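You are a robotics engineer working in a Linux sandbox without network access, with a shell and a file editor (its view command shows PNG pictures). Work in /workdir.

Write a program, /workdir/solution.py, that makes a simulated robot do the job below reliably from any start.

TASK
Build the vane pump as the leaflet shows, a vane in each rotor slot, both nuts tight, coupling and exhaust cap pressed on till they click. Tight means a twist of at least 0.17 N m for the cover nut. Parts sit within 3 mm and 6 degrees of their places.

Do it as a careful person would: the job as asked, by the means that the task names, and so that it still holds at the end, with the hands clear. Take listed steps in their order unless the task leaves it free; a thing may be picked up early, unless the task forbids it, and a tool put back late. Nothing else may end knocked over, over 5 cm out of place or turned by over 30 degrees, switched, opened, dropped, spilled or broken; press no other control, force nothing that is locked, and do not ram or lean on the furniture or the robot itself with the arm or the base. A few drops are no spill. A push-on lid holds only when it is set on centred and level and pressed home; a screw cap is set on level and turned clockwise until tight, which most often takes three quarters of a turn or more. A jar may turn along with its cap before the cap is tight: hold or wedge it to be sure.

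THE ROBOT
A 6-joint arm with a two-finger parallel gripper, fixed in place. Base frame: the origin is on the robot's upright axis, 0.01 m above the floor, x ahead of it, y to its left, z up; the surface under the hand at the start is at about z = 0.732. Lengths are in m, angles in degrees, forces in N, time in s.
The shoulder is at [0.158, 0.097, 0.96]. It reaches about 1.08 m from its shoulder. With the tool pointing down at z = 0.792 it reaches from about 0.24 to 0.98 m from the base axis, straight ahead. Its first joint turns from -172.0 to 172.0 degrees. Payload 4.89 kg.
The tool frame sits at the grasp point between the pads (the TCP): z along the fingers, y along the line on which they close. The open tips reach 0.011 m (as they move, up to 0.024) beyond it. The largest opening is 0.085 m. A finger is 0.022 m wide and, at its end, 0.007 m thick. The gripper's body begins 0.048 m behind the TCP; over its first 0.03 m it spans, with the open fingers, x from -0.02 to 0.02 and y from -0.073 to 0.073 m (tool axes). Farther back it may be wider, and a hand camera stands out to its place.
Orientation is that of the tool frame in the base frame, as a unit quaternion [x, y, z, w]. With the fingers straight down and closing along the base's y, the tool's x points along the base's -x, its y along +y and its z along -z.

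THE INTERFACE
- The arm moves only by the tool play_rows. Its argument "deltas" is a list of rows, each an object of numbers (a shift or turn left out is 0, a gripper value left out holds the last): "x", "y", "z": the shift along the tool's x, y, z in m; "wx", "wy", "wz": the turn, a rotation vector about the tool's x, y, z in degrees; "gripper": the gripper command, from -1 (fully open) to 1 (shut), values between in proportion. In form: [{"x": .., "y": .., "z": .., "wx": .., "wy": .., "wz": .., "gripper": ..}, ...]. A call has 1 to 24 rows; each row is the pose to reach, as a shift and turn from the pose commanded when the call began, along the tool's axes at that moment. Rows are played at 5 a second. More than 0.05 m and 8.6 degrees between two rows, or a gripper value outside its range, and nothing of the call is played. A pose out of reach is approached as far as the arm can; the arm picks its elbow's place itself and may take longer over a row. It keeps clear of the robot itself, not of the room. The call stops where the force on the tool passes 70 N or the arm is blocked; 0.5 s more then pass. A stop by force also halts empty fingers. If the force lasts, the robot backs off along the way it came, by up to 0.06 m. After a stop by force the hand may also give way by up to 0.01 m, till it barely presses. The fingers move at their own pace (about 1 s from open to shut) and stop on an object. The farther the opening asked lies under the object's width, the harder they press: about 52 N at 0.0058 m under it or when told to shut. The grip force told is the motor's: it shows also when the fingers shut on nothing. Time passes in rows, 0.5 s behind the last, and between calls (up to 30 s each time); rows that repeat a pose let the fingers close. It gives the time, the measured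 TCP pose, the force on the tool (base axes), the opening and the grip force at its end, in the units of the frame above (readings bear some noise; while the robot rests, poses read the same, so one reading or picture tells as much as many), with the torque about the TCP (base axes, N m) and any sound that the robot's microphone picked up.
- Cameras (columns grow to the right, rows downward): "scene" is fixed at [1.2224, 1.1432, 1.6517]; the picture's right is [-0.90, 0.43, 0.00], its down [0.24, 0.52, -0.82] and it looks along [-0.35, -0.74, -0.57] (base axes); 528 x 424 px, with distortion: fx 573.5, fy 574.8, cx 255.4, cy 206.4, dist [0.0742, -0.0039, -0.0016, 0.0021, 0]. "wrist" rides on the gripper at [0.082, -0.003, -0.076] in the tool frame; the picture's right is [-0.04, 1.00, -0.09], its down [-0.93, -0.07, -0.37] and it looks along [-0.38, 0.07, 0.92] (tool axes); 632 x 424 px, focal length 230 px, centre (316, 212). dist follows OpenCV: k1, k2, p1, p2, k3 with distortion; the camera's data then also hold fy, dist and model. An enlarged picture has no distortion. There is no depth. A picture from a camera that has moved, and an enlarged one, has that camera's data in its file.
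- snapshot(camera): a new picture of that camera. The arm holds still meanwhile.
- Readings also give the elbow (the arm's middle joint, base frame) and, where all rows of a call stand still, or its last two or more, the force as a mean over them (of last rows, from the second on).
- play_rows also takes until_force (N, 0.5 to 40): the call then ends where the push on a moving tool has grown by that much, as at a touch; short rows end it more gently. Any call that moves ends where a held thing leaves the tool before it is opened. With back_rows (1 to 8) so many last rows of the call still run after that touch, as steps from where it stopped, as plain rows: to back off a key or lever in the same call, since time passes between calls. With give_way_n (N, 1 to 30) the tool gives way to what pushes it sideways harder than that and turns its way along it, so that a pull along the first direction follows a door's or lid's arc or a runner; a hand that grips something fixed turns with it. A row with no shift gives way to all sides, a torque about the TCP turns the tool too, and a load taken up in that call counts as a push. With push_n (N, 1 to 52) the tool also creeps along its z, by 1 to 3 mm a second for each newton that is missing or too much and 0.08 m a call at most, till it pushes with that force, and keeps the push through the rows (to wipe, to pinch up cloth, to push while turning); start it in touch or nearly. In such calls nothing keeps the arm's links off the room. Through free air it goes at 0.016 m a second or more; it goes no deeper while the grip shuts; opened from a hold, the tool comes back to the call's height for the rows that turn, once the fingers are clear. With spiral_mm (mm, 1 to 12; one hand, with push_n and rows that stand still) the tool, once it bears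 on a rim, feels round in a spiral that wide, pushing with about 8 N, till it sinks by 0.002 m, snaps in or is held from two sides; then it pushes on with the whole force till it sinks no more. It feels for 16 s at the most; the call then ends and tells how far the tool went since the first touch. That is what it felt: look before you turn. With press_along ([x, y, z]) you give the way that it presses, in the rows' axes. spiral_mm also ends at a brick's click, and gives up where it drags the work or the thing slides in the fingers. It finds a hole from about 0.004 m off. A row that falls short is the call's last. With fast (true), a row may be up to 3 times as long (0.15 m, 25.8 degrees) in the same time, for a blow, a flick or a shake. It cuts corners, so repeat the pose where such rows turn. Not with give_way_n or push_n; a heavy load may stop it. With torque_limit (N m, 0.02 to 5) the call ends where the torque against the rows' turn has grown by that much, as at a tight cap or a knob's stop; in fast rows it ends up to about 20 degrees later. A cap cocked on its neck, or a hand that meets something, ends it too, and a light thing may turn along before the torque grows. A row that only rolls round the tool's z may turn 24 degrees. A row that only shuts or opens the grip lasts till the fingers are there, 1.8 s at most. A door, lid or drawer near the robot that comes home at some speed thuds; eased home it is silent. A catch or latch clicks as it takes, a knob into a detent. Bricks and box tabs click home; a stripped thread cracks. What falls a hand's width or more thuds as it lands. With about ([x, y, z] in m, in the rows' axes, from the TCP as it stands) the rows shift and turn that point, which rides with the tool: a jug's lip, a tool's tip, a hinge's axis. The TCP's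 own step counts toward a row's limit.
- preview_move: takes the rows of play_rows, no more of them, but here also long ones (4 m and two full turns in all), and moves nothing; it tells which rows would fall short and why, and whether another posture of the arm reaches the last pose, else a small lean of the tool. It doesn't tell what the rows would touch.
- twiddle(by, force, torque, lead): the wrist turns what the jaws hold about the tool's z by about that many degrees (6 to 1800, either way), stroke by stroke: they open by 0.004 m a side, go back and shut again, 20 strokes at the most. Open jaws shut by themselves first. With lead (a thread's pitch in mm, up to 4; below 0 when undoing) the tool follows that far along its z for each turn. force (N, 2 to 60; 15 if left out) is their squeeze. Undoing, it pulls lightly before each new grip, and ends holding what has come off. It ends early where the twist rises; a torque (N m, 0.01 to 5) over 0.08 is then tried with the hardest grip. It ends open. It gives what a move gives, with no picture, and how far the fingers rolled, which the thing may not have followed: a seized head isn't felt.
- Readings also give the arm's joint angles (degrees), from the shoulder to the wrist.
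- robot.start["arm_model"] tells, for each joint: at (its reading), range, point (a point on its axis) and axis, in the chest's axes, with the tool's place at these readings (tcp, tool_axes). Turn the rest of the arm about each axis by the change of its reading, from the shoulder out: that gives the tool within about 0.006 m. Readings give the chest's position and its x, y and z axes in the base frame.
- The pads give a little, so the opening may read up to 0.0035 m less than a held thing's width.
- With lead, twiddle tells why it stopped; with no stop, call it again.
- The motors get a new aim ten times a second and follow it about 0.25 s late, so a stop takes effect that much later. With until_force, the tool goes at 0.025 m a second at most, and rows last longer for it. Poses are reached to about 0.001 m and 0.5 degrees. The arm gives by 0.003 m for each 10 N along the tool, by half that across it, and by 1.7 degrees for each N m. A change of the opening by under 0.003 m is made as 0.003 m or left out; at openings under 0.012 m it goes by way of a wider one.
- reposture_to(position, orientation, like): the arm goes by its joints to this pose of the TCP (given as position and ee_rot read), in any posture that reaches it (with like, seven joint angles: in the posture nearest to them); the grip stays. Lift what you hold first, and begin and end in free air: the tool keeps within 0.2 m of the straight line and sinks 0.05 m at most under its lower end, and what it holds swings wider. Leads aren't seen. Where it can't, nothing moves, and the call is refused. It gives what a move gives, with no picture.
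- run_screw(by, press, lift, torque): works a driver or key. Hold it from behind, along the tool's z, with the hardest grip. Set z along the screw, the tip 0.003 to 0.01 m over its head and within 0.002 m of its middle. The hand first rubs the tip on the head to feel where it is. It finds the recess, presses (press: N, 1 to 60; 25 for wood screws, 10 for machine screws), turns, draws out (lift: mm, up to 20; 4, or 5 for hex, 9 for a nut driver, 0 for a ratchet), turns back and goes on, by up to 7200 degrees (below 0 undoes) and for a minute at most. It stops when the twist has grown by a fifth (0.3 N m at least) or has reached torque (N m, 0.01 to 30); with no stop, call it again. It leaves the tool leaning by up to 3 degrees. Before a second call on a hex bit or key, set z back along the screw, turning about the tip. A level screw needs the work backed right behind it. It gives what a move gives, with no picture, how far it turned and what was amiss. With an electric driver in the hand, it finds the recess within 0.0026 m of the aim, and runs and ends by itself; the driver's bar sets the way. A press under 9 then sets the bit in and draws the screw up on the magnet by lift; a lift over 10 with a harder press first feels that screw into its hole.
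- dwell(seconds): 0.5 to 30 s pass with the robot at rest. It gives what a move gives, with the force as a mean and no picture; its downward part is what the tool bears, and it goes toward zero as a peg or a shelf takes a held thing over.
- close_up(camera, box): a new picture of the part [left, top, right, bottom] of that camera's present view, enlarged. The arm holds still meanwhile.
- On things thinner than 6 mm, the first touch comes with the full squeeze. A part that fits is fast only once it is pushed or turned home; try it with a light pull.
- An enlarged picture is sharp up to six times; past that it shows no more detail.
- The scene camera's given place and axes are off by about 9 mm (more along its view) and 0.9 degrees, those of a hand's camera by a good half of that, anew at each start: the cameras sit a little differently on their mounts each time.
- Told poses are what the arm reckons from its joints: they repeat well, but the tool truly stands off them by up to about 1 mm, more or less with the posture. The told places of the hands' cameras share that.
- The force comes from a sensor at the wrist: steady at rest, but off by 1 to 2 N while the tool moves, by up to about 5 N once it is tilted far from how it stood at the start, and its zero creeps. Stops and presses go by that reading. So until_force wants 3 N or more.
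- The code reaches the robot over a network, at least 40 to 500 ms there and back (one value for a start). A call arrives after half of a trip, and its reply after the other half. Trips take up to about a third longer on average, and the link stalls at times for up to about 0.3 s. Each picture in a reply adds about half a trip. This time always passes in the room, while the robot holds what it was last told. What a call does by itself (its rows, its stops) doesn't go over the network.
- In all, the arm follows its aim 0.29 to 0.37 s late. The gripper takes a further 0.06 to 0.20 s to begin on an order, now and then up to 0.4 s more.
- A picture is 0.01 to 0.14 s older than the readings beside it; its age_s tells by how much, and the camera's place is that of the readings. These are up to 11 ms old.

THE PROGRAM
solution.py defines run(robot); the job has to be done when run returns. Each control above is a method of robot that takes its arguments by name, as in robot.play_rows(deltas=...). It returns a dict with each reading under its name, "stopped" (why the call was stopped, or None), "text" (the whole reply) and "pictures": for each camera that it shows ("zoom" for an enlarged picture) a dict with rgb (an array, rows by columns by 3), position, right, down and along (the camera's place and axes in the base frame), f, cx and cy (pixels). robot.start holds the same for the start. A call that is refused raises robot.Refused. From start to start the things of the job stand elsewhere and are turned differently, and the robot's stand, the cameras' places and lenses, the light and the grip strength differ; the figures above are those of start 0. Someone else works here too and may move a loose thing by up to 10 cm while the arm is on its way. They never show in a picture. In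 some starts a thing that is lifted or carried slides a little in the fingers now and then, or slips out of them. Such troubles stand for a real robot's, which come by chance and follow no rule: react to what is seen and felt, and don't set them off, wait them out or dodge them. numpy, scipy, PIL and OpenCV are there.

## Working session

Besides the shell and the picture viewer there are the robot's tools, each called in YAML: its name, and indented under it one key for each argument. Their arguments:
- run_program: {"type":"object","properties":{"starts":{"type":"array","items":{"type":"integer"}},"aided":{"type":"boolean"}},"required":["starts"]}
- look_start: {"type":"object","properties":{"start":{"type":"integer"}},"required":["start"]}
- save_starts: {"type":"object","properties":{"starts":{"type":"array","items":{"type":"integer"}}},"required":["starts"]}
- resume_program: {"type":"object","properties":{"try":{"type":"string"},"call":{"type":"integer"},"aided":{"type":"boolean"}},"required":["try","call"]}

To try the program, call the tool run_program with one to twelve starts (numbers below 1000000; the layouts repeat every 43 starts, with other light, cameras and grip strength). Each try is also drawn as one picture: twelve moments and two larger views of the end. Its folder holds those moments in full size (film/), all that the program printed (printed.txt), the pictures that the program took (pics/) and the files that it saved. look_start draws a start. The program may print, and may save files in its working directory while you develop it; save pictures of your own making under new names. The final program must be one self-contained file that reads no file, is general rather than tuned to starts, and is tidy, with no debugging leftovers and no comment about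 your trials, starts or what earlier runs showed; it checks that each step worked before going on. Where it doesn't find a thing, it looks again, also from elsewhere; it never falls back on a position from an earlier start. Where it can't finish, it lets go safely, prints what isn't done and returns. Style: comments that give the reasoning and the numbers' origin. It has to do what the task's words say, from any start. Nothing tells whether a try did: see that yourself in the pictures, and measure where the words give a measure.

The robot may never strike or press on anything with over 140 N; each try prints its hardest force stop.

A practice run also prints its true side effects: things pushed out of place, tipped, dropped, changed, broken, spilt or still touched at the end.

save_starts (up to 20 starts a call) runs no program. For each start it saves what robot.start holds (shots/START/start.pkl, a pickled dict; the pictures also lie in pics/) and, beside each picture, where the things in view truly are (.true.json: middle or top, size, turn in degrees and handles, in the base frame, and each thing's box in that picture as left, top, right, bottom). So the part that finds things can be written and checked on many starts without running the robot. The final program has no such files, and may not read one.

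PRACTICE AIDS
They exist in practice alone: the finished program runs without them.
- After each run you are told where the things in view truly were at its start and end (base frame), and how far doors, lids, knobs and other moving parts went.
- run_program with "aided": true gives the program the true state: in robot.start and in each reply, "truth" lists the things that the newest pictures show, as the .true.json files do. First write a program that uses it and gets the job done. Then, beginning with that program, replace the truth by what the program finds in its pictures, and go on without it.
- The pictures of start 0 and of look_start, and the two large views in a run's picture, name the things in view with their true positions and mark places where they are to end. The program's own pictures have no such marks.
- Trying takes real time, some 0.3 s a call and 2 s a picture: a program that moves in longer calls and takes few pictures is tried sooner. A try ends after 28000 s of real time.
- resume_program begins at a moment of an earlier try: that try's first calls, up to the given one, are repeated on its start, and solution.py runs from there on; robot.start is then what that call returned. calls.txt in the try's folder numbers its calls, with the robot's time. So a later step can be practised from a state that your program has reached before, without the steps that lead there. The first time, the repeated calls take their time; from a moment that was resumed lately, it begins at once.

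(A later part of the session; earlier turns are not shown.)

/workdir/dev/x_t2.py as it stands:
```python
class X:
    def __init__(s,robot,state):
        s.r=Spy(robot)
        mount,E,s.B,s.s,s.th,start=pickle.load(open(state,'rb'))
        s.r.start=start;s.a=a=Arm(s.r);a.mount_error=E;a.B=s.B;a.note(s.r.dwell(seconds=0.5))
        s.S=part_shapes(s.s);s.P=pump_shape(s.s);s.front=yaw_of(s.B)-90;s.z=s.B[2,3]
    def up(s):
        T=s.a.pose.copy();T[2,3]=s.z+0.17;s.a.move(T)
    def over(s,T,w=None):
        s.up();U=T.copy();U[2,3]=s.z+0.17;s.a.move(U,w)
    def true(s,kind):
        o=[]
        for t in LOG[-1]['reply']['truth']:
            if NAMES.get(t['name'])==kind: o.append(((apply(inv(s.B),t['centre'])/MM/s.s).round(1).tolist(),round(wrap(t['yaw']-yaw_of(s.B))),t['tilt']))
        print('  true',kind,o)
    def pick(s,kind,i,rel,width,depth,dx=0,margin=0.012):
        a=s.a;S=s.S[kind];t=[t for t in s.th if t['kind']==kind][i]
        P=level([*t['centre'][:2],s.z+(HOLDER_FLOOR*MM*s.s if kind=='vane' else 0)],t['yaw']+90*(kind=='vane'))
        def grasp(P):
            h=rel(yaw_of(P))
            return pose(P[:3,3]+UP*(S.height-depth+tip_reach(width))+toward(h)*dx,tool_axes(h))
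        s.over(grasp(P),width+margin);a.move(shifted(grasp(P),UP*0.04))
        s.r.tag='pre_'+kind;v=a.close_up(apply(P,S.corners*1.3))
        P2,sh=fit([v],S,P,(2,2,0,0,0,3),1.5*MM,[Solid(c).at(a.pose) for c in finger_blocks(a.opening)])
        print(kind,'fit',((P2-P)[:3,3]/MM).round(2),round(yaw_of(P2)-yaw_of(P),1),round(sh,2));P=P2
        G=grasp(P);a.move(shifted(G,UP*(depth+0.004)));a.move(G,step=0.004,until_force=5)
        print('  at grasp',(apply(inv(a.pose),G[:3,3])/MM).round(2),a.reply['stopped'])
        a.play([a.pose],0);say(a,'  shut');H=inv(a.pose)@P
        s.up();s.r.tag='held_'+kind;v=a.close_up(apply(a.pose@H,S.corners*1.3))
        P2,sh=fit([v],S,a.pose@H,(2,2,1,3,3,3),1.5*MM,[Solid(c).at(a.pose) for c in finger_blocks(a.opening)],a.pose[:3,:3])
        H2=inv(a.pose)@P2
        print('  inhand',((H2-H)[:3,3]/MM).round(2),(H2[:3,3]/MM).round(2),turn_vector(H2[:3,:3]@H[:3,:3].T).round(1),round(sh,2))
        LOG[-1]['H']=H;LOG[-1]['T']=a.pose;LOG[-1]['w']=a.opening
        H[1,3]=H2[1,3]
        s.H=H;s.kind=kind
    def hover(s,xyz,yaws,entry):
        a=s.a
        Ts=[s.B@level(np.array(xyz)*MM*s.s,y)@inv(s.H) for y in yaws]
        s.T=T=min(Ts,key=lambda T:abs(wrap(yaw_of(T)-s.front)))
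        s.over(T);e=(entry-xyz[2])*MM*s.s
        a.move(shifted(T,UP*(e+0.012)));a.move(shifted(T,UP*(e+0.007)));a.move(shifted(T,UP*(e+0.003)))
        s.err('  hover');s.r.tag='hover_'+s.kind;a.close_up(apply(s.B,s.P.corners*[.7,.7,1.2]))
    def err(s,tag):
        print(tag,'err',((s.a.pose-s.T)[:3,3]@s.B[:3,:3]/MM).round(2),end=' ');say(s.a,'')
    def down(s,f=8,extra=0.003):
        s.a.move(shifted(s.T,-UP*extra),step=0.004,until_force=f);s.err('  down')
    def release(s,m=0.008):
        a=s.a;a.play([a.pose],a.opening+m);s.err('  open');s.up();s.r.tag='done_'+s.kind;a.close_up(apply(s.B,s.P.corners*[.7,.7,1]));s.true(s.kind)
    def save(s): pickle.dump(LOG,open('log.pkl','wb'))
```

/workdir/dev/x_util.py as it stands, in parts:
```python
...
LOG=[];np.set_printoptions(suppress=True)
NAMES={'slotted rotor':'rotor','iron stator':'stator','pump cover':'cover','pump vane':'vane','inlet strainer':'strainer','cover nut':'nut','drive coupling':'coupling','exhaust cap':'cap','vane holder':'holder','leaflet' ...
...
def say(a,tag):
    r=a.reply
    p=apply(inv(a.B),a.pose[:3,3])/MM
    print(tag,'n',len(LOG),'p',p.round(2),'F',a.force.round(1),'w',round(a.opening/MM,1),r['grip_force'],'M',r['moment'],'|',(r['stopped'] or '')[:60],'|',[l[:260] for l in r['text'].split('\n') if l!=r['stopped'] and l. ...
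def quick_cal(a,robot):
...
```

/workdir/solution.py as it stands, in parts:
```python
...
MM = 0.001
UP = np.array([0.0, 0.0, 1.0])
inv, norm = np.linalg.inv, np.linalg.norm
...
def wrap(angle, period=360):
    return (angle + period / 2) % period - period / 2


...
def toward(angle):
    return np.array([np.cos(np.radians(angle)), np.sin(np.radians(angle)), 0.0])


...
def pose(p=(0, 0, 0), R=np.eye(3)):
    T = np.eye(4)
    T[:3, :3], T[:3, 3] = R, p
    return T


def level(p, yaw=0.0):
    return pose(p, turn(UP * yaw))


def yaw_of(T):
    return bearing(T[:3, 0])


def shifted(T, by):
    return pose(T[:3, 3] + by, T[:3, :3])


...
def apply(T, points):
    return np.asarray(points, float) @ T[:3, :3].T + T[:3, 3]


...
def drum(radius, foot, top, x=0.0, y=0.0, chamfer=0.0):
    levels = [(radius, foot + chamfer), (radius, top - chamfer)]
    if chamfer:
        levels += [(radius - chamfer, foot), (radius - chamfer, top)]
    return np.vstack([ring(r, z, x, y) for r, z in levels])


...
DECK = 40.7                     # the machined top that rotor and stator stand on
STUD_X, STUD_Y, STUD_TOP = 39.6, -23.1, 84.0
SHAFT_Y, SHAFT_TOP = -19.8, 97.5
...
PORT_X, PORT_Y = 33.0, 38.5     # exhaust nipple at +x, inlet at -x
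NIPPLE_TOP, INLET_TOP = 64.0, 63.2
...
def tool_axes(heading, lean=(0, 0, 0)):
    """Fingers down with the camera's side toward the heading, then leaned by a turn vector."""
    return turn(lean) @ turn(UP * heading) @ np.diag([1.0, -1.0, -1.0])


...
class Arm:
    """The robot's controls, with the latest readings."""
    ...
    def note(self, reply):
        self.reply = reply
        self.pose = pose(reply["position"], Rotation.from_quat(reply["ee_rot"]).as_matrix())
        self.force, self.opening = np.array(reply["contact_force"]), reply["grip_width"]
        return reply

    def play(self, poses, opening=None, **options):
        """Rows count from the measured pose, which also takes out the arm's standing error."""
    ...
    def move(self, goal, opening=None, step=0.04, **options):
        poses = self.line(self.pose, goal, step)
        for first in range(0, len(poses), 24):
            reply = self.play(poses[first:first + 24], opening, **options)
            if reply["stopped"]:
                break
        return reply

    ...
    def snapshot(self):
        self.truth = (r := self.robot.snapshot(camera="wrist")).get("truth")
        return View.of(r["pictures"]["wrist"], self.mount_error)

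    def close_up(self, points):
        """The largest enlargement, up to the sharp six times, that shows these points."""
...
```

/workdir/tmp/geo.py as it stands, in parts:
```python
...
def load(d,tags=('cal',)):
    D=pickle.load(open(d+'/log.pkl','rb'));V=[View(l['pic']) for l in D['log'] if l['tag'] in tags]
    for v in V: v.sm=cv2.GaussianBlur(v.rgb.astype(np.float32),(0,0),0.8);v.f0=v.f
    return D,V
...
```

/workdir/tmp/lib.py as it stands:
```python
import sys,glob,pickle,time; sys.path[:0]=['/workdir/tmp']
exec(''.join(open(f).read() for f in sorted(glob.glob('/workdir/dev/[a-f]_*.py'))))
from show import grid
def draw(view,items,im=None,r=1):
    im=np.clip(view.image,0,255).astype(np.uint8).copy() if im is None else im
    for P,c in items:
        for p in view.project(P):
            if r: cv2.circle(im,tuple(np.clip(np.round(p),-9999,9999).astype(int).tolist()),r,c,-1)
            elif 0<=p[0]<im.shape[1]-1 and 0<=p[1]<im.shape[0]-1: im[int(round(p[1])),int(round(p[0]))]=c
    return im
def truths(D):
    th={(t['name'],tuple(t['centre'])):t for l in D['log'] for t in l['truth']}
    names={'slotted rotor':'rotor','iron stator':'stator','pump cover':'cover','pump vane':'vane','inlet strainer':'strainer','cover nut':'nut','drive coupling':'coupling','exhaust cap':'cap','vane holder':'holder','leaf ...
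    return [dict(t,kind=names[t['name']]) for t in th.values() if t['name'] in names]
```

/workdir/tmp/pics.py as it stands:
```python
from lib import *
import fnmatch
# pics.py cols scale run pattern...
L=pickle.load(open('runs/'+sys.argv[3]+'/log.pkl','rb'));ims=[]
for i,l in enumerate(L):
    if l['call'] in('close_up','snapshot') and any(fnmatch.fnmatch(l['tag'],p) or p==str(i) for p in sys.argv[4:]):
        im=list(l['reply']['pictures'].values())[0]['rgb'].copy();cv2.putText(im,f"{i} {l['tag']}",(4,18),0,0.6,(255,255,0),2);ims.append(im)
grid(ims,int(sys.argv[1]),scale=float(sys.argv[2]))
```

View /workdir/tmp/m.png

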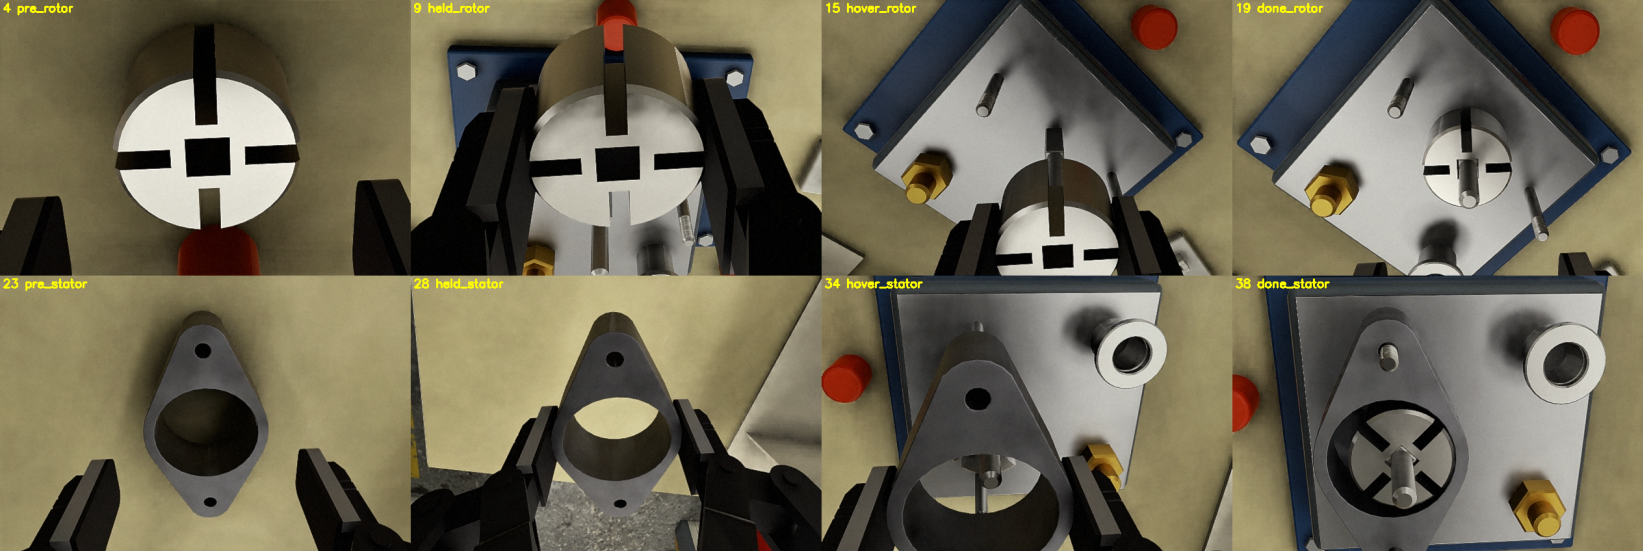

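resume_program:
  try: "010_start1"
  call: 66
  aided: true

```text
start 1: the program ran to its end; ended at 242 s after 94 calls; force stops 0; side effects: pump cover is still touched; picture: runs/011_start1/film.png
truly, at the start (base frame, m): slotted rotor middle [0.627, 0.064, 0.757], turned 91.0 degrees; iron stator middle [0.712, -0.209, 0.757], turned 101.0 degrees; pump cover middle [0.661, 0.376, 0.752], turned 99.0 degrees; pump vane middle [0.816, 0.29, 0.765], turned 83.0 degrees; pump vane middle [0.807, 0.273, 0.765], turned 75.0 degrees; pump vane middle [0.791, 0.251, 0.765], turned 63.0 degrees; pump vane middle [0.802, 0.212, 0.765], turned 52.0 degrees; inlet strainer middle [0.599, -0.111, 0.755], turned -175.0 degrees; cover nut middle [0.761, -0.096, 0.753], turned 174.0 degrees; cover nut middle [0.834, -0.075, 0.753], turned -33.0 degrees; drive coupling middle [0.879, 0.149, 0.755], turned 94.0 degrees; exhaust cap middle [0.676, 0.066, 0.754], turned -153.0 degrees
truly, at the end (base frame, m): slotted rotor middle [0.75, 0.055, 0.798], turned 131.0 degrees; iron stator middle [0.747, 0.056, 0.799], turned 86.0 degrees; pump cover middle [0.747, 0.056, 0.837], turned -97.0 degrees; pump vane middle [0.817, 0.29, 0.765], turned 81.0 degrees; pump vane middle [0.741, 0.066, 0.798], turned 41.0 degrees; inlet strainer middle [0.599, -0.111, 0.755], turned -175.0 degrees; cover nut middle [0.761, -0.096, 0.753], turned 174.0 degrees; cover nut middle [0.834, -0.075, 0.753], turned -33.0 degrees; drive coupling middle [0.879, 0.149, 0.755], turned 94.0 degrees; exhaust cap middle [0.676, 0.066, 0.754], turned -153.0 degrees; vane holder middle [0.803, 0.256, 0.752], turned -105.0 degrees; leaflet middle [1.031, 0.279, 0.882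], turned -91.0 degrees; leaflet middle [1.011, -0.203, 0.882], turned 86.0 degrees
1.49]  n 34 p [-13.08 -33.12 118.76] F [ 0.3 -0.2  0.8] w 4.1 52.8 M [0.02, 0.04, 0.01] |  | []
  down err [-0.46 -0.07  0.39]  n 36 p [-13.29 -32.84  97.66] F [0.6 0.4 0.7] w 4.1 52.7 M [-0.07, 0.07, 0.04] |  | []
  open err [-0.46 -0.17  0.39]  n 37 p [-13.29 -32.94  97.66] F [-0.2  0.7  0.6] w 8.1 0.1 M [-0.1, -0.04, 0.03] |  | []
  true vane [([-232.9, 30.6, 21.8], 175, 0), ([-9.4, -28.8, 54.1], 135, 0), ([-193.2, 7.6, 21.8], 157, 0), ([-155.8, 20.8, 21.8], 146, 0)]
vane fit [ 0.33  0.05 -0.  ] 0.7 0.87
  at grasp [-0.11  0.03 -0.84] None
  shut n 46 p [-195.89   11.65   49.76] F [0.4 0.3 0.2] w 4.1 52.8 M [-0.05, 0.07, 0.02] |  | []
  inhand [-0.06  0.3   0.29] [ 3.81  0.27 42.19] [-1.1 -1.6  0. ] 0.5
  hover err [ 0.15  0.17 21.09]  n 53 p [ 12.96  -7.72 114.26] F [-0.2  0.6  0.4] w 4.1 52.6 M [-0.09, -0.02, 0.02] |  | []
  down err [0.15 0.27 0.39]  n 55 p [12.96 -7.62 93.56] F [0.1 0.3 0.5] w 4.1 52.4 M [-0.04, 0.01, 0.02] |  | []
  open err [0.14 0.37 0.59]  n 56 p [12.95 -7.52 93.76] F [0.3 0.4 0.5] w 8.1 0.1 M [-0.05, 0.04, 0.01] |  | []
  true vane [([-232.9, 30.6, 21.8], 175, 0), ([-9.4, -28.8, 54.1], 135, 0), ([10.0, -9.9, 54.1], 135, 0), ([-155.8, 20.8, 21.8], 146, 0)]
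vane fit [ 0.06 -0.1  -0.  ] 0.7 0.86
  at grasp [-0.18  0.48  0.27] None
  shut n 65 p [-156.51   24.18   50.86] F [-0.1  0.5  0.1] w 4.1 52.8 M [-0.08, -0.02, 0.01] |  | []
  inhand [-0.41 -0.09  0.16] [ 3.25  0.18 43.18] [ 0.6 -1.6 -1.1] 0.74
  hover err [ 0.54 -0.06 21.39]  n 72 p [-11.7   -7.48 115.66] F [ 0.1 -0.2  0.4] w 4.1 52.6 M [0.03, 0.01, 0.02] |  | []
  down err [ 0.25 -0.18 -0.41]  n 74 p [-11.99  -7.6   93.86] F [-0.2  0.4  0.4] w 4.1 52.6 M [-0.06, -0.03, 0.03] |  | []
  open err [ 0.15 -0.29 -0.31]  n 75 p [-12.09  -7.71  93.96] F [-0.7  0.   1.9] w 8.1 0.2 M [0.0, -0.03, 0.02] |  | []
  true vane [([-232.9, 30.6, 21.8], 175, 0), ([-9.3, -29.8, 54.1], 135, 0), ([10.0, -9.9, 54.1], 135, 0), ([-8.6, -10.1, 54.1], -135, 0)]
cover fit [-0.2   0.07  0.  ] 0.1 0.58
  at grasp [ 0.53 -0.08 -0.3 ] None
  shut n 84 p [-313.69 -130.62   33.46] F [0.1 0.6 0.6] w 25.5 56.6 M [-0.09, 0.02, 0.02] |  | []
  inhand [-0.16  0.1  -0.53] [ 0.3   0.08 32.94] [-0.4 -0.8 -0.3] 0.71
  hover err [ 0.04 -0.6  33.14]  n 92 p [  0.05 -23.67 136.26] F [ 0.   0.1 -0.5] w 25.5 57.1 M [-0.02, 0.0, 0.01] |  | []
  down err [ 0.01 -0.1  15.84]  n 94 p [  0.02 -23.17 118.96] F [0.  0.6 0.2] w 25.5 56.8 M [-0.13, -0.05, 0.03] | stopped in row 8: the force on the tool changed by as much a | []
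```

```bash
cd /workdir && head -12 runs/011_start1/printed.txt | cut -c1-200; python tmp/pics.py 4 0.65 011_start1 4 9 19 28 38 76 'pre_cover' 'h*_cover' 15 57 47
```

```text
vane fit [-0.17  0.49 -0.  ] 0.6 0.87
  at grasp [0.5  0.3  3.56] stopped in row 6: the force on the tool changed by as much as was asked; the commanded pose now lies on the row's line, as far along as the tool got
  shut n 8 p [-238.22   26.49   54.16] F [0.3 0.3 0.3] w 4.1 52.2 M [-0.06, 0.05, 0.01] |  | []
  inhand [-0. -0.  0.] [-3.23  0.46 46.32] [-0.  0.  0.] 0.0
  hover err [-0.27 -0.28 21.39]  n 15 p [ 12.24 -32.61 118.96] F [0.1 0.  0.4] w 0.0 45.7 M [-0.01, 0.01, 0.01] |  | []
  down err [-0.18 -0.08 -0.31]  n 17 p [ 12.33 -32.41  97.26] F [-0.1  0.2  0.1] w 0.0 45.8 M [-0.04, -0.01, 0.01] |  | []
  open err [-0.18 -0.08 -0.31]  n 18 p [ 12.33 -32.41  97.26] F [-0.1  0.5  0. ] w 4.1 0.0 M [-0.07, -0.01, 0.01] |  | []
  true vane [([-232.9, 29.6, 21.8], 175, 0), ([-215.8, 22.8, 21.8], 169, 0), ([-193.2, 7.6, 21.8], 157, 0), ([-155.8, 20.8, 21.8], 146, 0)]
vane fit [0.2  0.25 0.  ] 3.0 0.73
  at grasp [-0.02 -0.19  3.37] stopped in row 6: the force on the tool changed by as much as was asked; the commanded pose now lies on the row's line, as far along as the tool got
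  shut n 27 p [-221.48   18.54   53.86] F [0.5 0.6 0.4] w 4.1 53.2 M [-0.09, 0.07, 0.02] |  | []
  inhand [-1.17  0.11  0.07] [-5.11  0.06 46.08] [-1.1 -1.7  1.2] 0.52
```

View /workdir/tmp/m.png

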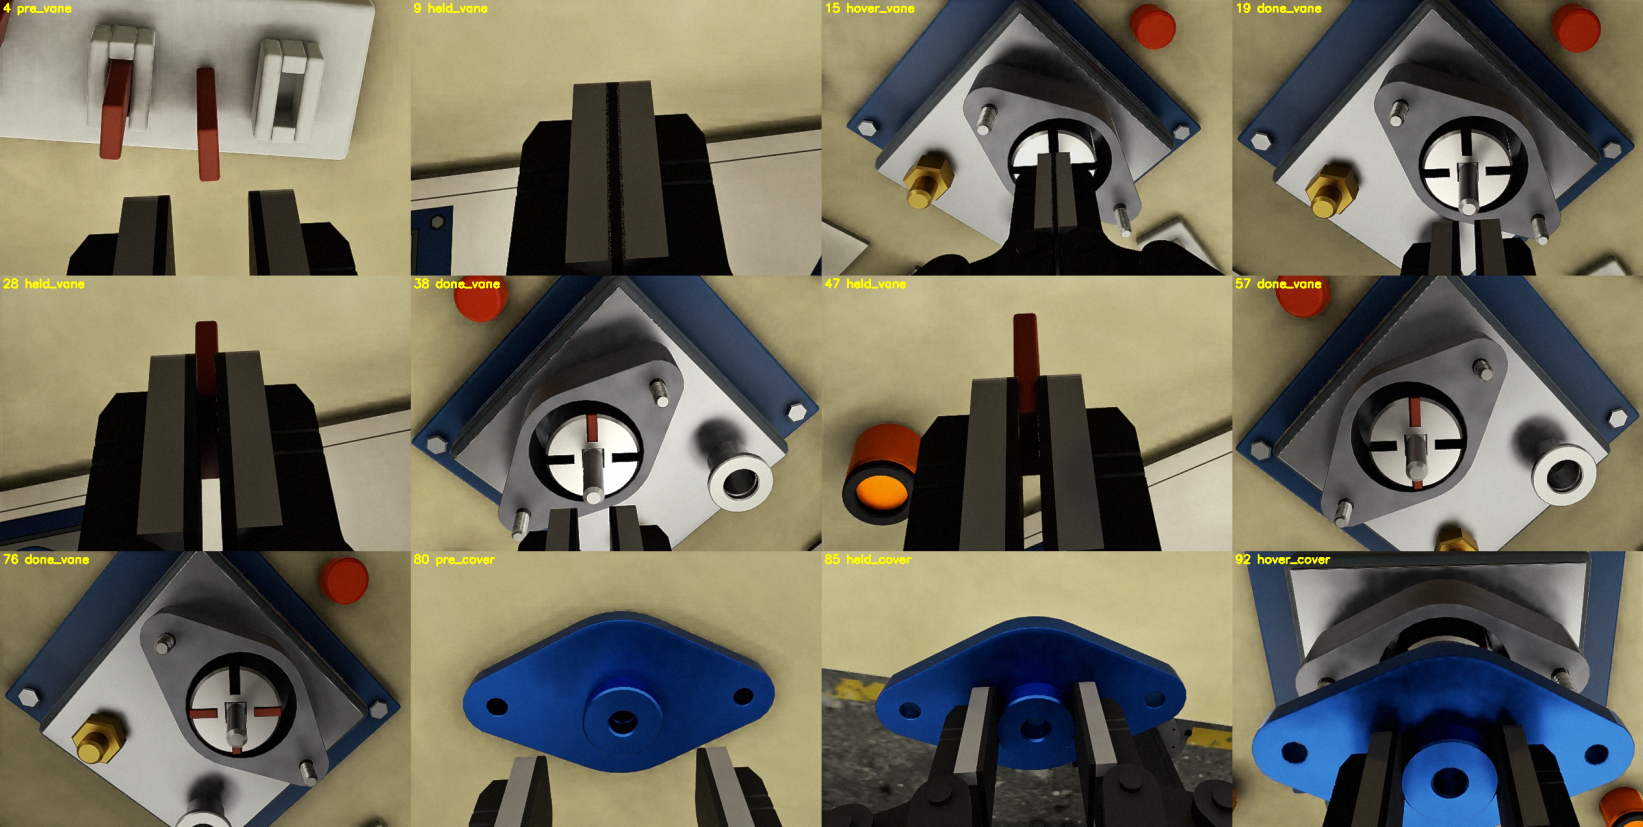

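```bash
cd /workdir && python - <<'EOF'
import pickle
L=pickle.load(open('runs/011_start1/log.pkl','rb'))
for i in (7,8): print(i,L[i]['reply']['position'],L[i]['reply']['time'],L[i]['reply']['stopped'],L[i]['reply']['grip_width'])
for i in range(83,94):
    r=L[i]['reply'];print(i,L[i]['call'],r.get('grip_width'),r.get('ee_rot'),[(t['centre'],t['yaw'],t['tilt']) for t in r['truth'] if t['name']=='pump cover'])
EOF
cat > dev/x_run.py <<'EOF'
def run(robot):
    x=X(robot,'/workdir/runs/009_start1/state.pkl');a=x.a;s=x.s
    x.pick('vane',0,lambda y:x.front+wrap(y-x.front,180),0.0039*s,0.009,dx=0.004,margin=0.008)
    c=toward(-45)*13.6
    x.hover((c[0],SHAFT_Y+c[1],DECK+9.5),(-45,135),DECK+27.5);x.down(5,0)
    if a.pose[2,3]-x.T[2,3]>0.002: return x.save()
    x.release(0.004)
    x.pick('cover',0,lambda y:x.front+wrap(y-x.front,180),0.0558*s,0.0155)
    x.hover((0,STUD_Y,DECK+27.5),(0,),SHAFT_TOP);x.down()
    if a.pose[2,3]-x.T[2,3]>0.002: return x.save()
    x.release()
    print('RESUME',len(LOG))
    x.pick('nut',0,lambda y:x.front,0.0238*s,0.009)
    x.hover((STUD_X,STUD_Y,DECK+35.2),range(0,360,5),STUD_TOP);x.down(4)
    x.r.tag='nut';pts=apply(x.B,drum(18,70,105,STUD_X,STUD_Y)*MM*s);a.close_up(pts);x.true('nut')
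    for k in range(3):
        a.note(x.r.twiddle(by=720,force=15,torque=0.25,lead=1.0));x.err('twiddle');print(a.reply['time'],a.reply['joint angles']);a.close_up(pts);x.true('nut')
    x.save()
EOF
cat dev/[a-f]_*.py dev/x_util.py dev/x_t2.py dev/x_run.py > solution.py
```

```text
7 [0.8123, 0.2906, 0.7969] 115.8 None 0.0041
8 [0.8125, 0.2907, 0.9119] 117.2 stopped in row 5: the held thing left the tool; the commanded pose is now the measured one 0.0
83 play_rows 0.0255 [0.997, 0.081, 0.001, -0.001] [([0.661, 0.376, 0.752], 99.0, 0)]
84 play_rows 0.0255 [0.997, 0.081, 0.001, -0.001] [([0.661, 0.376, 0.889], 99.0, 0)]
85 close_up None None [([0.661, 0.376, 0.889], 99.0, 0)]
86 play_rows 0.0255 [0.997, 0.081, 0.001, -0.001] [([0.661, 0.376, 0.888], 99.0, 0)]
87 play_rows 0.0255 [-0.038, 0.999, 0.0, 0.001] [([0.744, 0.069, 0.888], -90.0, 3)]
88 play_rows 0.0255 [0.032, 0.999, -0.003, -0.003] [([0.747, 0.057, 0.888], -98.0, 2)]
89 play_rows 0.0255 [0.031, 1.0, 0.0, 0.001] [([0.747, 0.057, 0.863], -98.0, 3)]
90 play_rows 0.0255 [0.031, 1.0, -0.003, -0.003] [([0.748, 0.056, 0.858], -98.0, 2)]
91 play_rows 0.0255 [0.03, 1.0, 0.004, -0.003] [([0.747, 0.056, 0.854], -98.0, 2)]
92 close_up None None [([0.747, 0.056, 0.854], -98.0, 2)]
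93 play_rows 0.0255 [0.026, 1.0, -0.001, 0.001] [([0.747, 0.056, 0.837], -97.0, 1)]
```

resume_program:
  try: "011_start1"
  call: 143
  aided: true

```text
start 1: the program ran to its end; ended at 267 s after 36 calls; force stops 0; side effects: pump cover is still touched; picture: runs/012_start1/film.png
truly, at the start (base frame, m): slotted rotor middle [0.627, 0.064, 0.757], turned 91.0 degrees; iron stator middle [0.712, -0.209, 0.757], turned 101.0 degrees; pump cover middle [0.661, 0.376, 0.752], turned 99.0 degrees; pump vane middle [0.816, 0.29, 0.765], turned 83.0 degrees; pump vane middle [0.807, 0.273, 0.765], turned 75.0 degrees; pump vane middle [0.791, 0.251, 0.765], turned 63.0 degrees; pump vane middle [0.802, 0.212, 0.765], turned 52.0 degrees; inlet strainer middle [0.599, -0.111, 0.755], turned -175.0 degrees; cover nut middle [0.761, -0.096, 0.753], turned 174.0 degrees; cover nut middle [0.834, -0.075, 0.753], turned -33.0 degrees; drive coupling middle [0.879, 0.149, 0.755], turned 94.0 degrees; exhaust cap middle [0.676, 0.066, 0.754], turned -153.0 degrees
truly, at the end (base frame, m): slotted rotor middle [0.75, 0.056, 0.798], turned 131.0 degrees; iron stator middle [0.747, 0.056, 0.799], turned 86.0 degrees; pump cover middle [0.747, 0.056, 0.849], turned -94.0 degrees; pump vane middle [0.747, 0.087, 0.815], turned 110.0 degrees; inlet strainer middle [0.599, -0.111, 0.755], turned -175.0 degrees; cover nut middle [0.761, -0.096, 0.753], turned 174.0 degrees; cover nut middle [0.834, -0.075, 0.753], turned -33.0 degrees; drive coupling middle [0.879, 0.149, 0.755], turned 94.0 degrees; exhaust cap middle [0.676, 0.066, 0.754], turned -153.0 degrees; vane holder middle [0.803, 0.255, 0.752], turned -105.0 degrees; leaflet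 middle [1.031, 0.279, 0.882], turned -91.0 degrees; leaflet middle [1.011, -0.203, 0.882], turned 86.0 degrees
vane fit [0. 0. 0.] 0.0 0.0
  at grasp [-0.03 -0.01 -0.24] None
  shut n 8 p [-238.1    26.2    50.36] F [-0.2  0.4  0.9] w 0.0 45.5 M [-0.06, -0.03, 0.02] |  | []
  inhand [0. 0. 0.] [-4.03 -0.03 42.5 ] [-0. -0.  0.] 0.0
  hover err [-0.08 -0.29 21.49]  n 15 p [ 12.58 -33.19 115.26] F [-0.1  0.2  0.8] w 0.0 45.9 M [-0.04, -0.02, 0.02] |  | []
  down err [-0.09 -0.19 -0.21]  n 17 p [ 12.57 -33.09  93.56] F [0.  0.1 0.2] w 0.0 46.2 M [-0.01, 0.0, 0.02] |  | []
  open err [-0.09 -0.19 -0.21]  n 18 p [ 12.57 -33.09  93.56] F [0.1 0.2 0. ] w 4.1 0.0 M [-0.03, 0.02, 0.02] |  | []
  true vane [([-30.2, -25.2, 70.8], -156, 90), ([-9.3, -29.8, 54.1], 136, 0), ([11.0, -9.8, 54.1], 136, 0), ([-10.6, -10.2, 54.1], -135, 0)]
cover fit [ 0.31 -0.43  0.  ] -0.0 0.75
  at grasp [ 0.01 -0.2   0.74] None
  shut n 27 p [-313.26 -129.5    21.16] F [-0.3 -0.4  0.6] w 57.1 53.6 M [0.04, -0.03, 0.01] |  | []
  inhand [ 0.17  0.39 -0.61] [ 0.51  0.24 20.56] [-0.1 -0.5 -0.1] 0.81
  hover err [-0.12  0.48 33.35]  n 34 p [ -0.31 -22.79 124.16] F [-0.1  0.1 -0.5] w 57.1 54.5 M [-0.01, -0.02, 0.04] |  | []
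  down err [-0.38 -0.13 27.65]  n 36 p [ -0.57 -23.41 118.46] F [-1.2  0.2 -0.8] w 57.1 54.5 M [-0.05, 0.01, 0.01] | stopped in row 4: the force on the tool changed by as much a | []
```

```bash
cd /workdir && python - <<'EOF'
s=open('dev/x_t2.py').read()
s=s.replace("""        mount,E,s.B,s.s,s.th,start=pickle.load(open(state,'rb'))
        s.r.start=start;s.a=a=Arm(s.r);a.mount_error=E;a.B=s.B;a.note(s.r.dwell(seconds=0.5))
""","""        if state:
            mount,E,s.B,s.s,s.th,start=pickle.load(open(state,'rb'))
            s.r.start=start;s.a=a=Arm(s.r);a.mount_error=E;a.B=s.B;a.note(s.r.dwell(seconds=0.5))
        else:
            s.a=a=Arm(s.r);s.B,s.s=quick_cal(a,robot)
            a.move(pose(apply(s.B,[0,-0.05,0.4]),tool_axes(yaw_of(s.B)-90)));a.snapshot()
            s.th=[dict(t,kind=NAMES[t['name']]) for t in a.truth if t['name'] in NAMES]
            pickle.dump((a.mount,a.mount_error,s.B,s.s,s.th,robot.start),open('state.pkl','wb'))
""")
open('dev/x_t2.py','w').write(s)
EOF
cat > dev/x_run.py <<'EOF'
def run(robot):
    x=X(robot,None);a=x.a;s=x.s
    x.pick('rotor',0,lambda y:x.front+wrap(y-x.front,90),0.0384*s,0.018)
    x.hover((0,SHAFT_Y,DECK),(45,135,225,315),SHAFT_TOP);x.down()
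    if a.pose[2,3]-x.T[2,3]>0.002: return x.save()
    x.release()
    x.pick('stator',0,lambda y:180+wrap(y-180,180),0.0558*s,0.018)
    x.hover((0,STUD_Y,DECK),(0,180),STUD_TOP);x.down()
    if a.pose[2,3]-x.T[2,3]>0.002: return x.save()
    x.release()
    x.pick('cover',0,lambda y:180+wrap(y-180,180),0.0558*s,0.0155)
    x.hover((0,STUD_Y,DECK+27.5),(0,),SHAFT_TOP);x.down()
    if a.pose[2,3]-x.T[2,3]>0.002: return x.save()
    x.release()
    print('RESUME',len(LOG))
    x.pick('nut',0,lambda y:x.front,0.0238*s,0.009)
    x.hover((STUD_X,STUD_Y,DECK+35.2),range(0,360,5),STUD_TOP);x.down(4)
    x.r.tag='nut';pts=apply(x.B,drum(18,70,105,STUD_X,STUD_Y)*MM*s);a.close_up(pts);x.true('nut')
    for k in range(3):
        a.note(x.r.twiddle(by=720,force=15,torque=0.25,lead=1.0));x.err('twiddle');print(a.reply['time'],a.reply['joint angles']);a.close_up(pts);x.true('nut')
    x.save()
EOF
cat dev/[a-f]_*.py dev/x_util.py dev/x_t2.py dev/x_run.py > solution.py
```

```text
(no output)
```

run_program:
  starts: [11]
  aided: true

```text
start 11: the program ran to its end; ended at 92 s after 62 calls; force stops 0; side effects: none; picture: runs/013_start11/film.png
truly, at the start (base frame, m): slotted rotor middle [0.566, -0.341, 0.764], turned -24.0 degrees; iron stator middle [0.688, -0.24, 0.764], turned 134.0 degrees; pump cover middle [0.713, 0.261, 0.758], turned -146.0 degrees; pump vane middle [0.874, 0.207, 0.771], turned 58.0 degrees; pump vane middle [0.851, 0.183, 0.771], turned -121.0 degrees; pump vane middle [0.824, 0.162, 0.771], turned -149.0 degrees; pump vane middle [0.795, 0.124, 0.771], turned 52.0 degrees; inlet strainer middle [0.715, 0.092, 0.761], turned 97.0 degrees; cover nut middle [0.567, -0.114, 0.76], turned -38.0 degrees; cover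 nut middle [0.603, -0.018, 0.76], turned 71.0 degrees; drive coupling middle [0.647, -0.433, 0.762], turned 93.0 degrees; exhaust cap middle [0.584, -0.222, 0.76], turned 26.0 degrees
truly, at the end (base frame, m): slotted rotor middle [0.762, -0.064, 0.804], turned -51.0 degrees; iron stator middle [0.737, -0.306, 0.764], turned 135.0 degrees; pump cover middle [0.713, 0.261, 0.758], turned -146.0 degrees; pump vane middle [0.874, 0.207, 0.771], turned 58.0 degrees; pump vane middle [0.851, 0.183, 0.771], turned -121.0 degrees; pump vane middle [0.824, 0.162, 0.771], turned -149.0 degrees; pump vane middle [0.795, 0.124, 0.771], turned 52.0 degrees; inlet strainer middle [0.715, 0.092, 0.761], turned 97.0 degrees; cover nut middle [0.567, -0.114, 0.76], turned -38.0 degrees; cover nut middle [0.603, -0.018, 0.76], turned 71.0 degrees; drive coupling middle [0.647, -0.433, 0.762], turned 93.0 degrees; exhaust cap middle [0.584, -0.222, 0.76], turned 26.0 degrees; vane holder middle [0.827, 0.165, 0.758], turned -128.0 degrees; leaflet middle [1.012, 0.211, 0.89], turned -96.0 degrees; leaflet middle [1.01, -0.333, 0.89], turned 84.0 degrees
cal [ 0.78179692 -0.06500737  0.74940983] -96.37167961006642 1.0000324106369343 0.7927590511860175
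rotor fit [ 0.64  1.19 -0.  ] 0.2 0.85
  at grasp [-0.04  0.    0.14] None
  shut n 34 p [ 297.07 -183.26   32.19] F [-0.2  0.6  0.4] w 37.8 61.5 M [-0.06, -0.01, -0.01] |  | []
  inhand [ 0.17  0.22 -0.02] [ 0.27  0.27 32.17] [-0.1  0.3 -0.1] 0.87
  hover err [-0.37  0.09 59.6 ]  n 41 p [ -0.11 -19.83 132.49] F [ 0.   0.4 -1.3] w 37.8 62.1 M [-0.06, 0.0, -0.01] |  | []
  down err [ 0.22  0.26 -0.2 ]  n 43 p [  0.48 -19.67  72.69] F [-0.6 -0.2  0.5] w 37.8 61.0 M [-0.08, 0.01, 0.0] | stopped in row 18: the force on the tool changed by as much  | []
  open err [ 0.22  0.26 -0.2 ]  n 44 p [  0.48 -19.67  72.69] F [-0.1  0.2  0.2] w 46.0 0.0 M [-0.02, -0.02, 0.01] |  | []
  true rotor [([1.2, -19.8, 54.6], 45, 0)]
stator fit [0. 0. 0.] 0.0 0.0
  at grasp [-0.07 -0.07  0.27] None
  shut n 53 p [184.32 -73.8   29.79] F [ 0.4 -0.3  0.3] w 0.0 50.0 M [0.05, 0.06, 0.01] |  | []
  inhand [0.01 0.64 0.02] [ 0.13  0.78 29.81] [-0.  -0.5  0.1] 0.06
  hover err [ 0.71  0.18 50.5 ]  n 60 p [  0.71 -23.56 120.99] F [-2.2 -1.4 10.3] w 0.0 49.8 M [-0.07, -0.04, -0.01] |  | []
  down err [ 0.72  0.08 50.6 ]  n 62 p [  0.72 -23.66 121.09] F [-0.3 -0.2  1.1] w 0.0 49.7 M [0.05, 0.04, 0.0] | stopped in row 3: the force on the tool changed by as much a | []
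```

```bash
cd /workdir && python - <<'EOF'
s=open('dev/x_t2.py').read()
s=s.replace("""        s.over(grasp(P),width+margin);a.move""","""        s.over(grasp(P),width+margin);a.snapshot()
        t=min([t for t in a.truth if NAMES.get(t['name'])==kind],key=lambda t:norm(t['centre']-P[:3,3]))
        P=level([*t['centre'][:2],P[2,3]],t['yaw']+90*(kind=='vane'))
        s.over(grasp(P),width+margin);a.move""")
open('dev/x_t2.py','w').write(s)
s=open('dev/x_run.py').read().split('\n')
s[1]="    x=X(robot,'/workdir/runs/013_start11/state.pkl');a=x.a;s=x.s"
del s[2:6]
open('dev/x_run.py','w').write('\n'.join(s))
EOF
cat dev/[a-f]_*.py dev/x_util.py dev/x_t2.py dev/x_run.py > solution.py
```

```text
(no output)
```

resume_program:
  try: "013_start11"
  call: 46
  aided: true

```text
start 11: the program ran to its end; ended at 96 s after 20 calls; force stops 0; side effects: none; picture: runs/014_start11/film.png
truly, at the start (base frame, m): slotted rotor middle [0.566, -0.341, 0.764], turned -24.0 degrees; iron stator middle [0.688, -0.24, 0.764], turned 134.0 degrees; pump cover middle [0.713, 0.261, 0.758], turned -146.0 degrees; pump vane middle [0.874, 0.207, 0.771], turned 58.0 degrees; pump vane middle [0.851, 0.183, 0.771], turned -121.0 degrees; pump vane middle [0.824, 0.162, 0.771], turned -149.0 degrees; pump vane middle [0.795, 0.124, 0.771], turned 52.0 degrees; inlet strainer middle [0.715, 0.092, 0.761], turned 97.0 degrees; cover nut middle [0.567, -0.114, 0.76], turned -38.0 degrees; cover nut middle [0.603, -0.018, 0.76], turned 71.0 degrees; drive coupling middle [0.647, -0.433, 0.762], turned 93.0 degrees; exhaust cap middle [0.584, -0.222, 0.76], turned 26.0 degrees
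truly, at the end (base frame, m): slotted rotor middle [0.762, -0.064, 0.804], turned -51.0 degrees; iron stator middle [0.737, -0.306, 0.764], turned 135.0 degrees; pump cover middle [0.713, 0.261, 0.758], turned -146.0 degrees; pump vane middle [0.874, 0.207, 0.771], turned 58.0 degrees; pump vane middle [0.851, 0.183, 0.771], turned -121.0 degrees; pump vane middle [0.824, 0.162, 0.771], turned -149.0 degrees; pump vane middle [0.795, 0.124, 0.771], turned 52.0 degrees; inlet strainer middle [0.715, 0.092, 0.761], turned 97.0 degrees; cover nut middle [0.567, -0.114, 0.76], turned -38.0 degrees; cover nut middle [0.603, -0.018, 0.76], turned 71.0 degrees; drive coupling middle [0.647, -0.433, 0.762], turned 93.0 degrees; exhaust cap middle [0.584, -0.222, 0.76], turned 26.0 degrees; vane holder middle [0.827, 0.165, 0.758], turned -128.0 degrees; leaflet middle [1.012, 0.211, 0.89], turned -96.0 degrees; leaflet middle [1.01, -0.333, 0.89], turned 84.0 degrees
stator fit [0. 0. 0.] 0.0 0.0
  at grasp [ 0.    0.15 -0.73] None
  shut n 11 p [184.43 -73.89  28.79] F [-0.4  0.8  1. ] w 0.0 49.7 M [-0.1, -0.05, 0.0] |  | []
  inhand [0.16 0.29 0.04] [ 0.22  0.28 28.83] [-0.3 -0.7 -0. ] 0.08
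  hover err [-0.28 -0.14 51.6 ]  n 18 p [ -0.28 -23.67 121.09] F [-0.1  1.7 15.1] w 0.0 49.4 M [0.01, 0.04, -0.01] |  | []
  down err [-0.27 -0.24 51.6 ]  n 20 p [ -0.27 -23.77 121.09] F [-1.   0.4  4. ] w 0.0 49.2 M [-0.06, 0.0, -0.01] | stopped in row 3: the force on the tool changed by as much a | []
```

```bash
cd /workdir && python - <<'EOF'
import pickle
L=pickle.load(open('runs/014_start11/log.pkl','rb'))
for i in range(0,12):
    r=L[i]['reply'];print(i,L[i]['call'],r.get('time'),r.get('position'),[(t['centre'],t['yaw'],t['tilt']) for t in r['truth'] if t['name']=='iron stator'])
EOF
```

```text
0 dwell 70.3 [0.7621, -0.0632, 0.9188] [([0.688, -0.24, 0.764], 134.0, 0)]
1 play_rows 71.6 [0.762, -0.0632, 0.9199] [([0.688, -0.24, 0.764], 134.0, 0)]
2 play_rows 73.8 [0.688, -0.2398, 0.9192] [([0.688, -0.24, 0.764], 134.0, 0)]
3 snapshot None None [([0.688, -0.24, 0.764], 134.0, 0)]
4 play_rows 75.3 [0.688, -0.2398, 0.9193] [([0.688, -0.24, 0.764], 134.0, 0)]
5 play_rows 76.7 [0.688, -0.2398, 0.9193] [([0.688, -0.24, 0.764], 134.0, 0)]
6 play_rows 78.4 [0.6891, -0.2405, 0.8196] [([0.737, -0.306, 0.764], 135.0, 0)]
7 close_up None None [([0.737, -0.306, 0.764], 135.0, 0)]
8 play_rows 80.0 [0.6877, -0.2396, 0.8008] [([0.737, -0.306, 0.764], 135.0, 0)]
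9 play_rows 82.3 [0.6879, -0.2401, 0.7781] [([0.737, -0.306, 0.764], 135.0, 0)]
10 play_rows 84.2 [0.6879, -0.2401, 0.7782] [([0.737, -0.306, 0.764], 135.0, 0)]
11 play_rows 86.2 [0.6885, -0.2397, 0.9201] [([0.737, -0.306, 0.764], 135.0, 0)]
```

```bash
cd /workdir
python - <<'EOF'
s=open('dev/x_t2.py').read()
s=s.replace("""        s.over(grasp(P),width+margin);a.snapshot()""","""        s.over(grasp(P),width+margin);a.move(shifted(grasp(P),UP*0.04));s.up();a.snapshot()""")
open('dev/x_t2.py','w').write(s)
EOF
cat dev/[a-f]_*.py dev/x_util.py dev/x_t2.py dev/x_run.py > solution.py
```

```text
(no output)
```

resume_program:
  try: "013_start11"
  call: 46
  aided: true

```text
start 11: the program ran to its end; ended at 305 s after 77 calls; force stops 0; side effects: the hand isn't clear of pump cover; picture: runs/015_start11/film.png
truly, at the start (base frame, m): slotted rotor middle [0.566, -0.341, 0.764], turned -24.0 degrees; iron stator middle [0.688, -0.24, 0.764], turned 134.0 degrees; pump cover middle [0.713, 0.261, 0.758], turned -146.0 degrees; pump vane middle [0.874, 0.207, 0.771], turned 58.0 degrees; pump vane middle [0.851, 0.183, 0.771], turned -121.0 degrees; pump vane middle [0.824, 0.162, 0.771], turned -149.0 degrees; pump vane middle [0.795, 0.124, 0.771], turned 52.0 degrees; inlet strainer middle [0.715, 0.092, 0.761], turned 97.0 degrees; cover nut middle [0.567, -0.114, 0.76], turned -38.0 degrees; cover nut middle [0.603, -0.018, 0.76], turned 71.0 degrees; drive coupling middle [0.647, -0.433, 0.762], turned 93.0 degrees; exhaust cap middle [0.584, -0.222, 0.76], turned 26.0 degrees
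truly, at the end (base frame, m): iron stator middle [0.759, -0.063, 0.804], turned -96.0 degrees; pump cover middle [0.759, -0.064, 0.826], turned -96.0 degrees; pump vane middle [0.874, 0.207, 0.771], turned 58.0 degrees; pump vane middle [0.851, 0.183, 0.771], turned -121.0 degrees; pump vane middle [0.824, 0.162, 0.771], turned -149.0 degrees; pump vane middle [0.795, 0.124, 0.771], turned 52.0 degrees; inlet strainer middle [0.715, 0.092, 0.761], turned 97.0 degrees; cover nut middle [0.754, -0.103, 0.836], turned -40.0 degrees; cover nut middle [0.603, -0.018, 0.76], turned 71.0 degrees; drive coupling middle [0.647, -0.433, 0.762], turned 93.0 degrees; exhaust cap middle [0.584, -0.222, 0.76], turned 26.0 degrees; vane holder middle [0.827, 0.165, 0.758], turned -128.0 degrees; leaflet middle [1.01, -0.333, 0.89], turned 84.0 degrees; leaflet middle [1.012, 0.211, 0.89], turned -96.0 degrees
he tool changed by as much  | []
  open err [-0.33 -0.68  0.  ]  n 23 p [ -0.03 -23.24  70.69] F [0.  0.7 0.4] w 64.0 0.0 M [-0.09, 0.0, 0.01] |  | []
  true stator [([0.5, -22.9, 54.6], 0, 0)]
cover fit [0.08 1.14 0.  ] 0.0 0.66
  at grasp [-0.03 -0.09  0.67] None
  shut n 37 p [-317.45 -104.67   20.69] F [0.1 0.4 0.2] w 55.8 59.6 M [-0.04, 0.02, 0.0] |  | []
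  inhand [ 0.06  0.44 -0.83] [ 0.01  0.31 19.86] [-0.3 -0.4 -0.1] 0.81
  hover err [-0.02 -0.56 32.1 ]  n 44 p [  0.07 -23.23 120.99] F [ 0.4  0.9 -0.4] w 55.8 59.4 M [-0.1, 0.06, 0.0] |  | []
  down err [ 0.08 -0.55 -0.6 ]  n 46 p [  0.17 -23.22  88.29] F [-0.1  1.3  0.5] w 55.8 59.4 M [-0.09, 0.0, 0.02] | stopped in row 11: the force on the tool changed by as much  | []
  open err [-0.02 -0.56 -0.6 ]  n 47 p [  0.07 -23.23  88.29] F [0.2 0.7 0.6] w 64.4 0.0 M [-0.08, 0.03, -0.02] |  | []
  true cover [([1.5, -22.8, 76.6], 0, 0)]
RESUME 49
nut fit [0.68 0.7  0.  ] -0.1 0.76
  at grasp [ 0.04  0.19 -0.1 ] None
  shut n 61 p [  71.86 -207.5    34.39] F [-0.3  0.6  0.7] w 24.2 61.8 M [-0.07, -0.03, -0.02] |  | []
  inhand [-0.28  0.29 -0.24] [-0.21  0.53 34.15] [-0.3 -0.9  0.4] 0.82
  hover err [-0.09 -0.05 10.8 ]  n 68 p [ 39.92 -23.21 121.09] F [0.2 0.4 0.2] w 24.2 62.1 M [-0.04, 0.03, -0.02] |  | []
  down err [-0.29 -0.07  5.2 ]  n 70 p [ 39.72 -23.23 115.49] F [0.1 0.1 0.8] w 24.2 61.9 M [-0.02, 0.02, 0.02] | stopped in row 4: the force on the tool changed by as much a | []
  true nut [([40.8, -23.4, 91.6], 59, 0), ([-26.9, -182.9, 10.6], 167, 0)]
twiddle err [-0.27 -0.27  3.5 ]  n 72 p [ 39.74 -23.43 113.79] F [-0.2  0.   0.4] w 35.5 0.0 M [0.01, -0.03, 0.0] |  | ['fingers rolled: 720.0', 'strokes: 6']
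224.7 [-19.4, 35.8, 0.0, 85.1, 121.7, 89.9, -15.0]
  true nut [([40.8, -23.4, 89.6], 58, 0), ([-26.9, -182.9, 10.6], 167, 0)]
twiddle err [ 0.14 -0.33  2.1 ]  n 74 p [ 40.15 -23.49 112.39] F [ 0.4 -0.1  0.6] w 35.5 0.1 M [0.01, 0.05, 0.0] |  | ['fingers rolled: 720.0', 'strokes: 6']
276.6 [-19.7, 35.8, 0.0, 85.2, 121.8, 89.2, -15.0]
  true nut [([40.8, -23.4, 87.6], 56, 0), ([-26.9, -182.9, 10.6], 167, 0)]
twiddle err [-0.12 -0.66  1.2 ]  n 76 p [ 39.88 -23.82 111.49] F [0.3 0.7 1. ] w 35.1 0.1 M [-0.07, 0.05, -0.02] | the twist at the wrist rose to the torque asked for | ['fingers rolled: 297.0', 'strokes: 4', 'stopped: the twist at the wrist rose to the torque asked for']
305.0 [-19.7, 35.7, 0.0, 85.7, 122.6, 89.0, 100.3]
  true nut [([40.8, -23.4, 86.6], 56, 0), ([-26.9, -182.9, 10.6], 167, 0)]
```

```bash
cd /workdir && cat > dev/x_run.py <<'EOF'
def run(robot):
    x=X(robot,'/workdir/runs/013_start11/state.pkl');a=x.a;s=x.s
    for tq in (0.25,0.35,0.5,0.7,1.0):
        a.note(x.r.twiddle(by=120,force=15,torque=tq,lead=1.0));x.err('tw%s'%tq) if 0 else say(a,'tw%s'%tq);x.true('nut')
    for kind,w,depth,xyz,entry in (('coupling',0.026,0.014,(0,SHAFT_Y,84),SHAFT_TOP),('cap',0.0211,0.014,(PORT_X,PORT_Y,50),NIPPLE_TOP),('strainer',0.0222,0.008,(-PORT_X,PORT_Y,50),INLET_TOP)):
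        x.pick(kind,0,lambda y:x.front+(90 if kind=='coupling' else 0),w*s,depth)
        h=x.front;x.front+=(90 if kind=='coupling' else 0)
        x.hover(xyz,range(0,360,5),entry);x.front=h;x.down(4)
        x.r.tag='on_'+kind;pts=apply(x.B,drum(22,xyz[2]-10,xyz[2]+35,*xyz[:2])*MM*s);a.close_up(pts);x.true(kind)
        for f in (10,25,48):
            a.play([a.pose]*8,push_n=f);x.err('push%d'%f)
        a.close_up(pts);x.true(kind)
        a.play([shifted(a.pose,UP*(a.force[2]+3)*0.0003)]*3);x.err('unload')
        x.release()
    x.save()
EOF
cat dev/[a-f]_*.py dev/x_util.py dev/x_t2.py dev/x_run.py > solution.py
```

```text
(no output)
```

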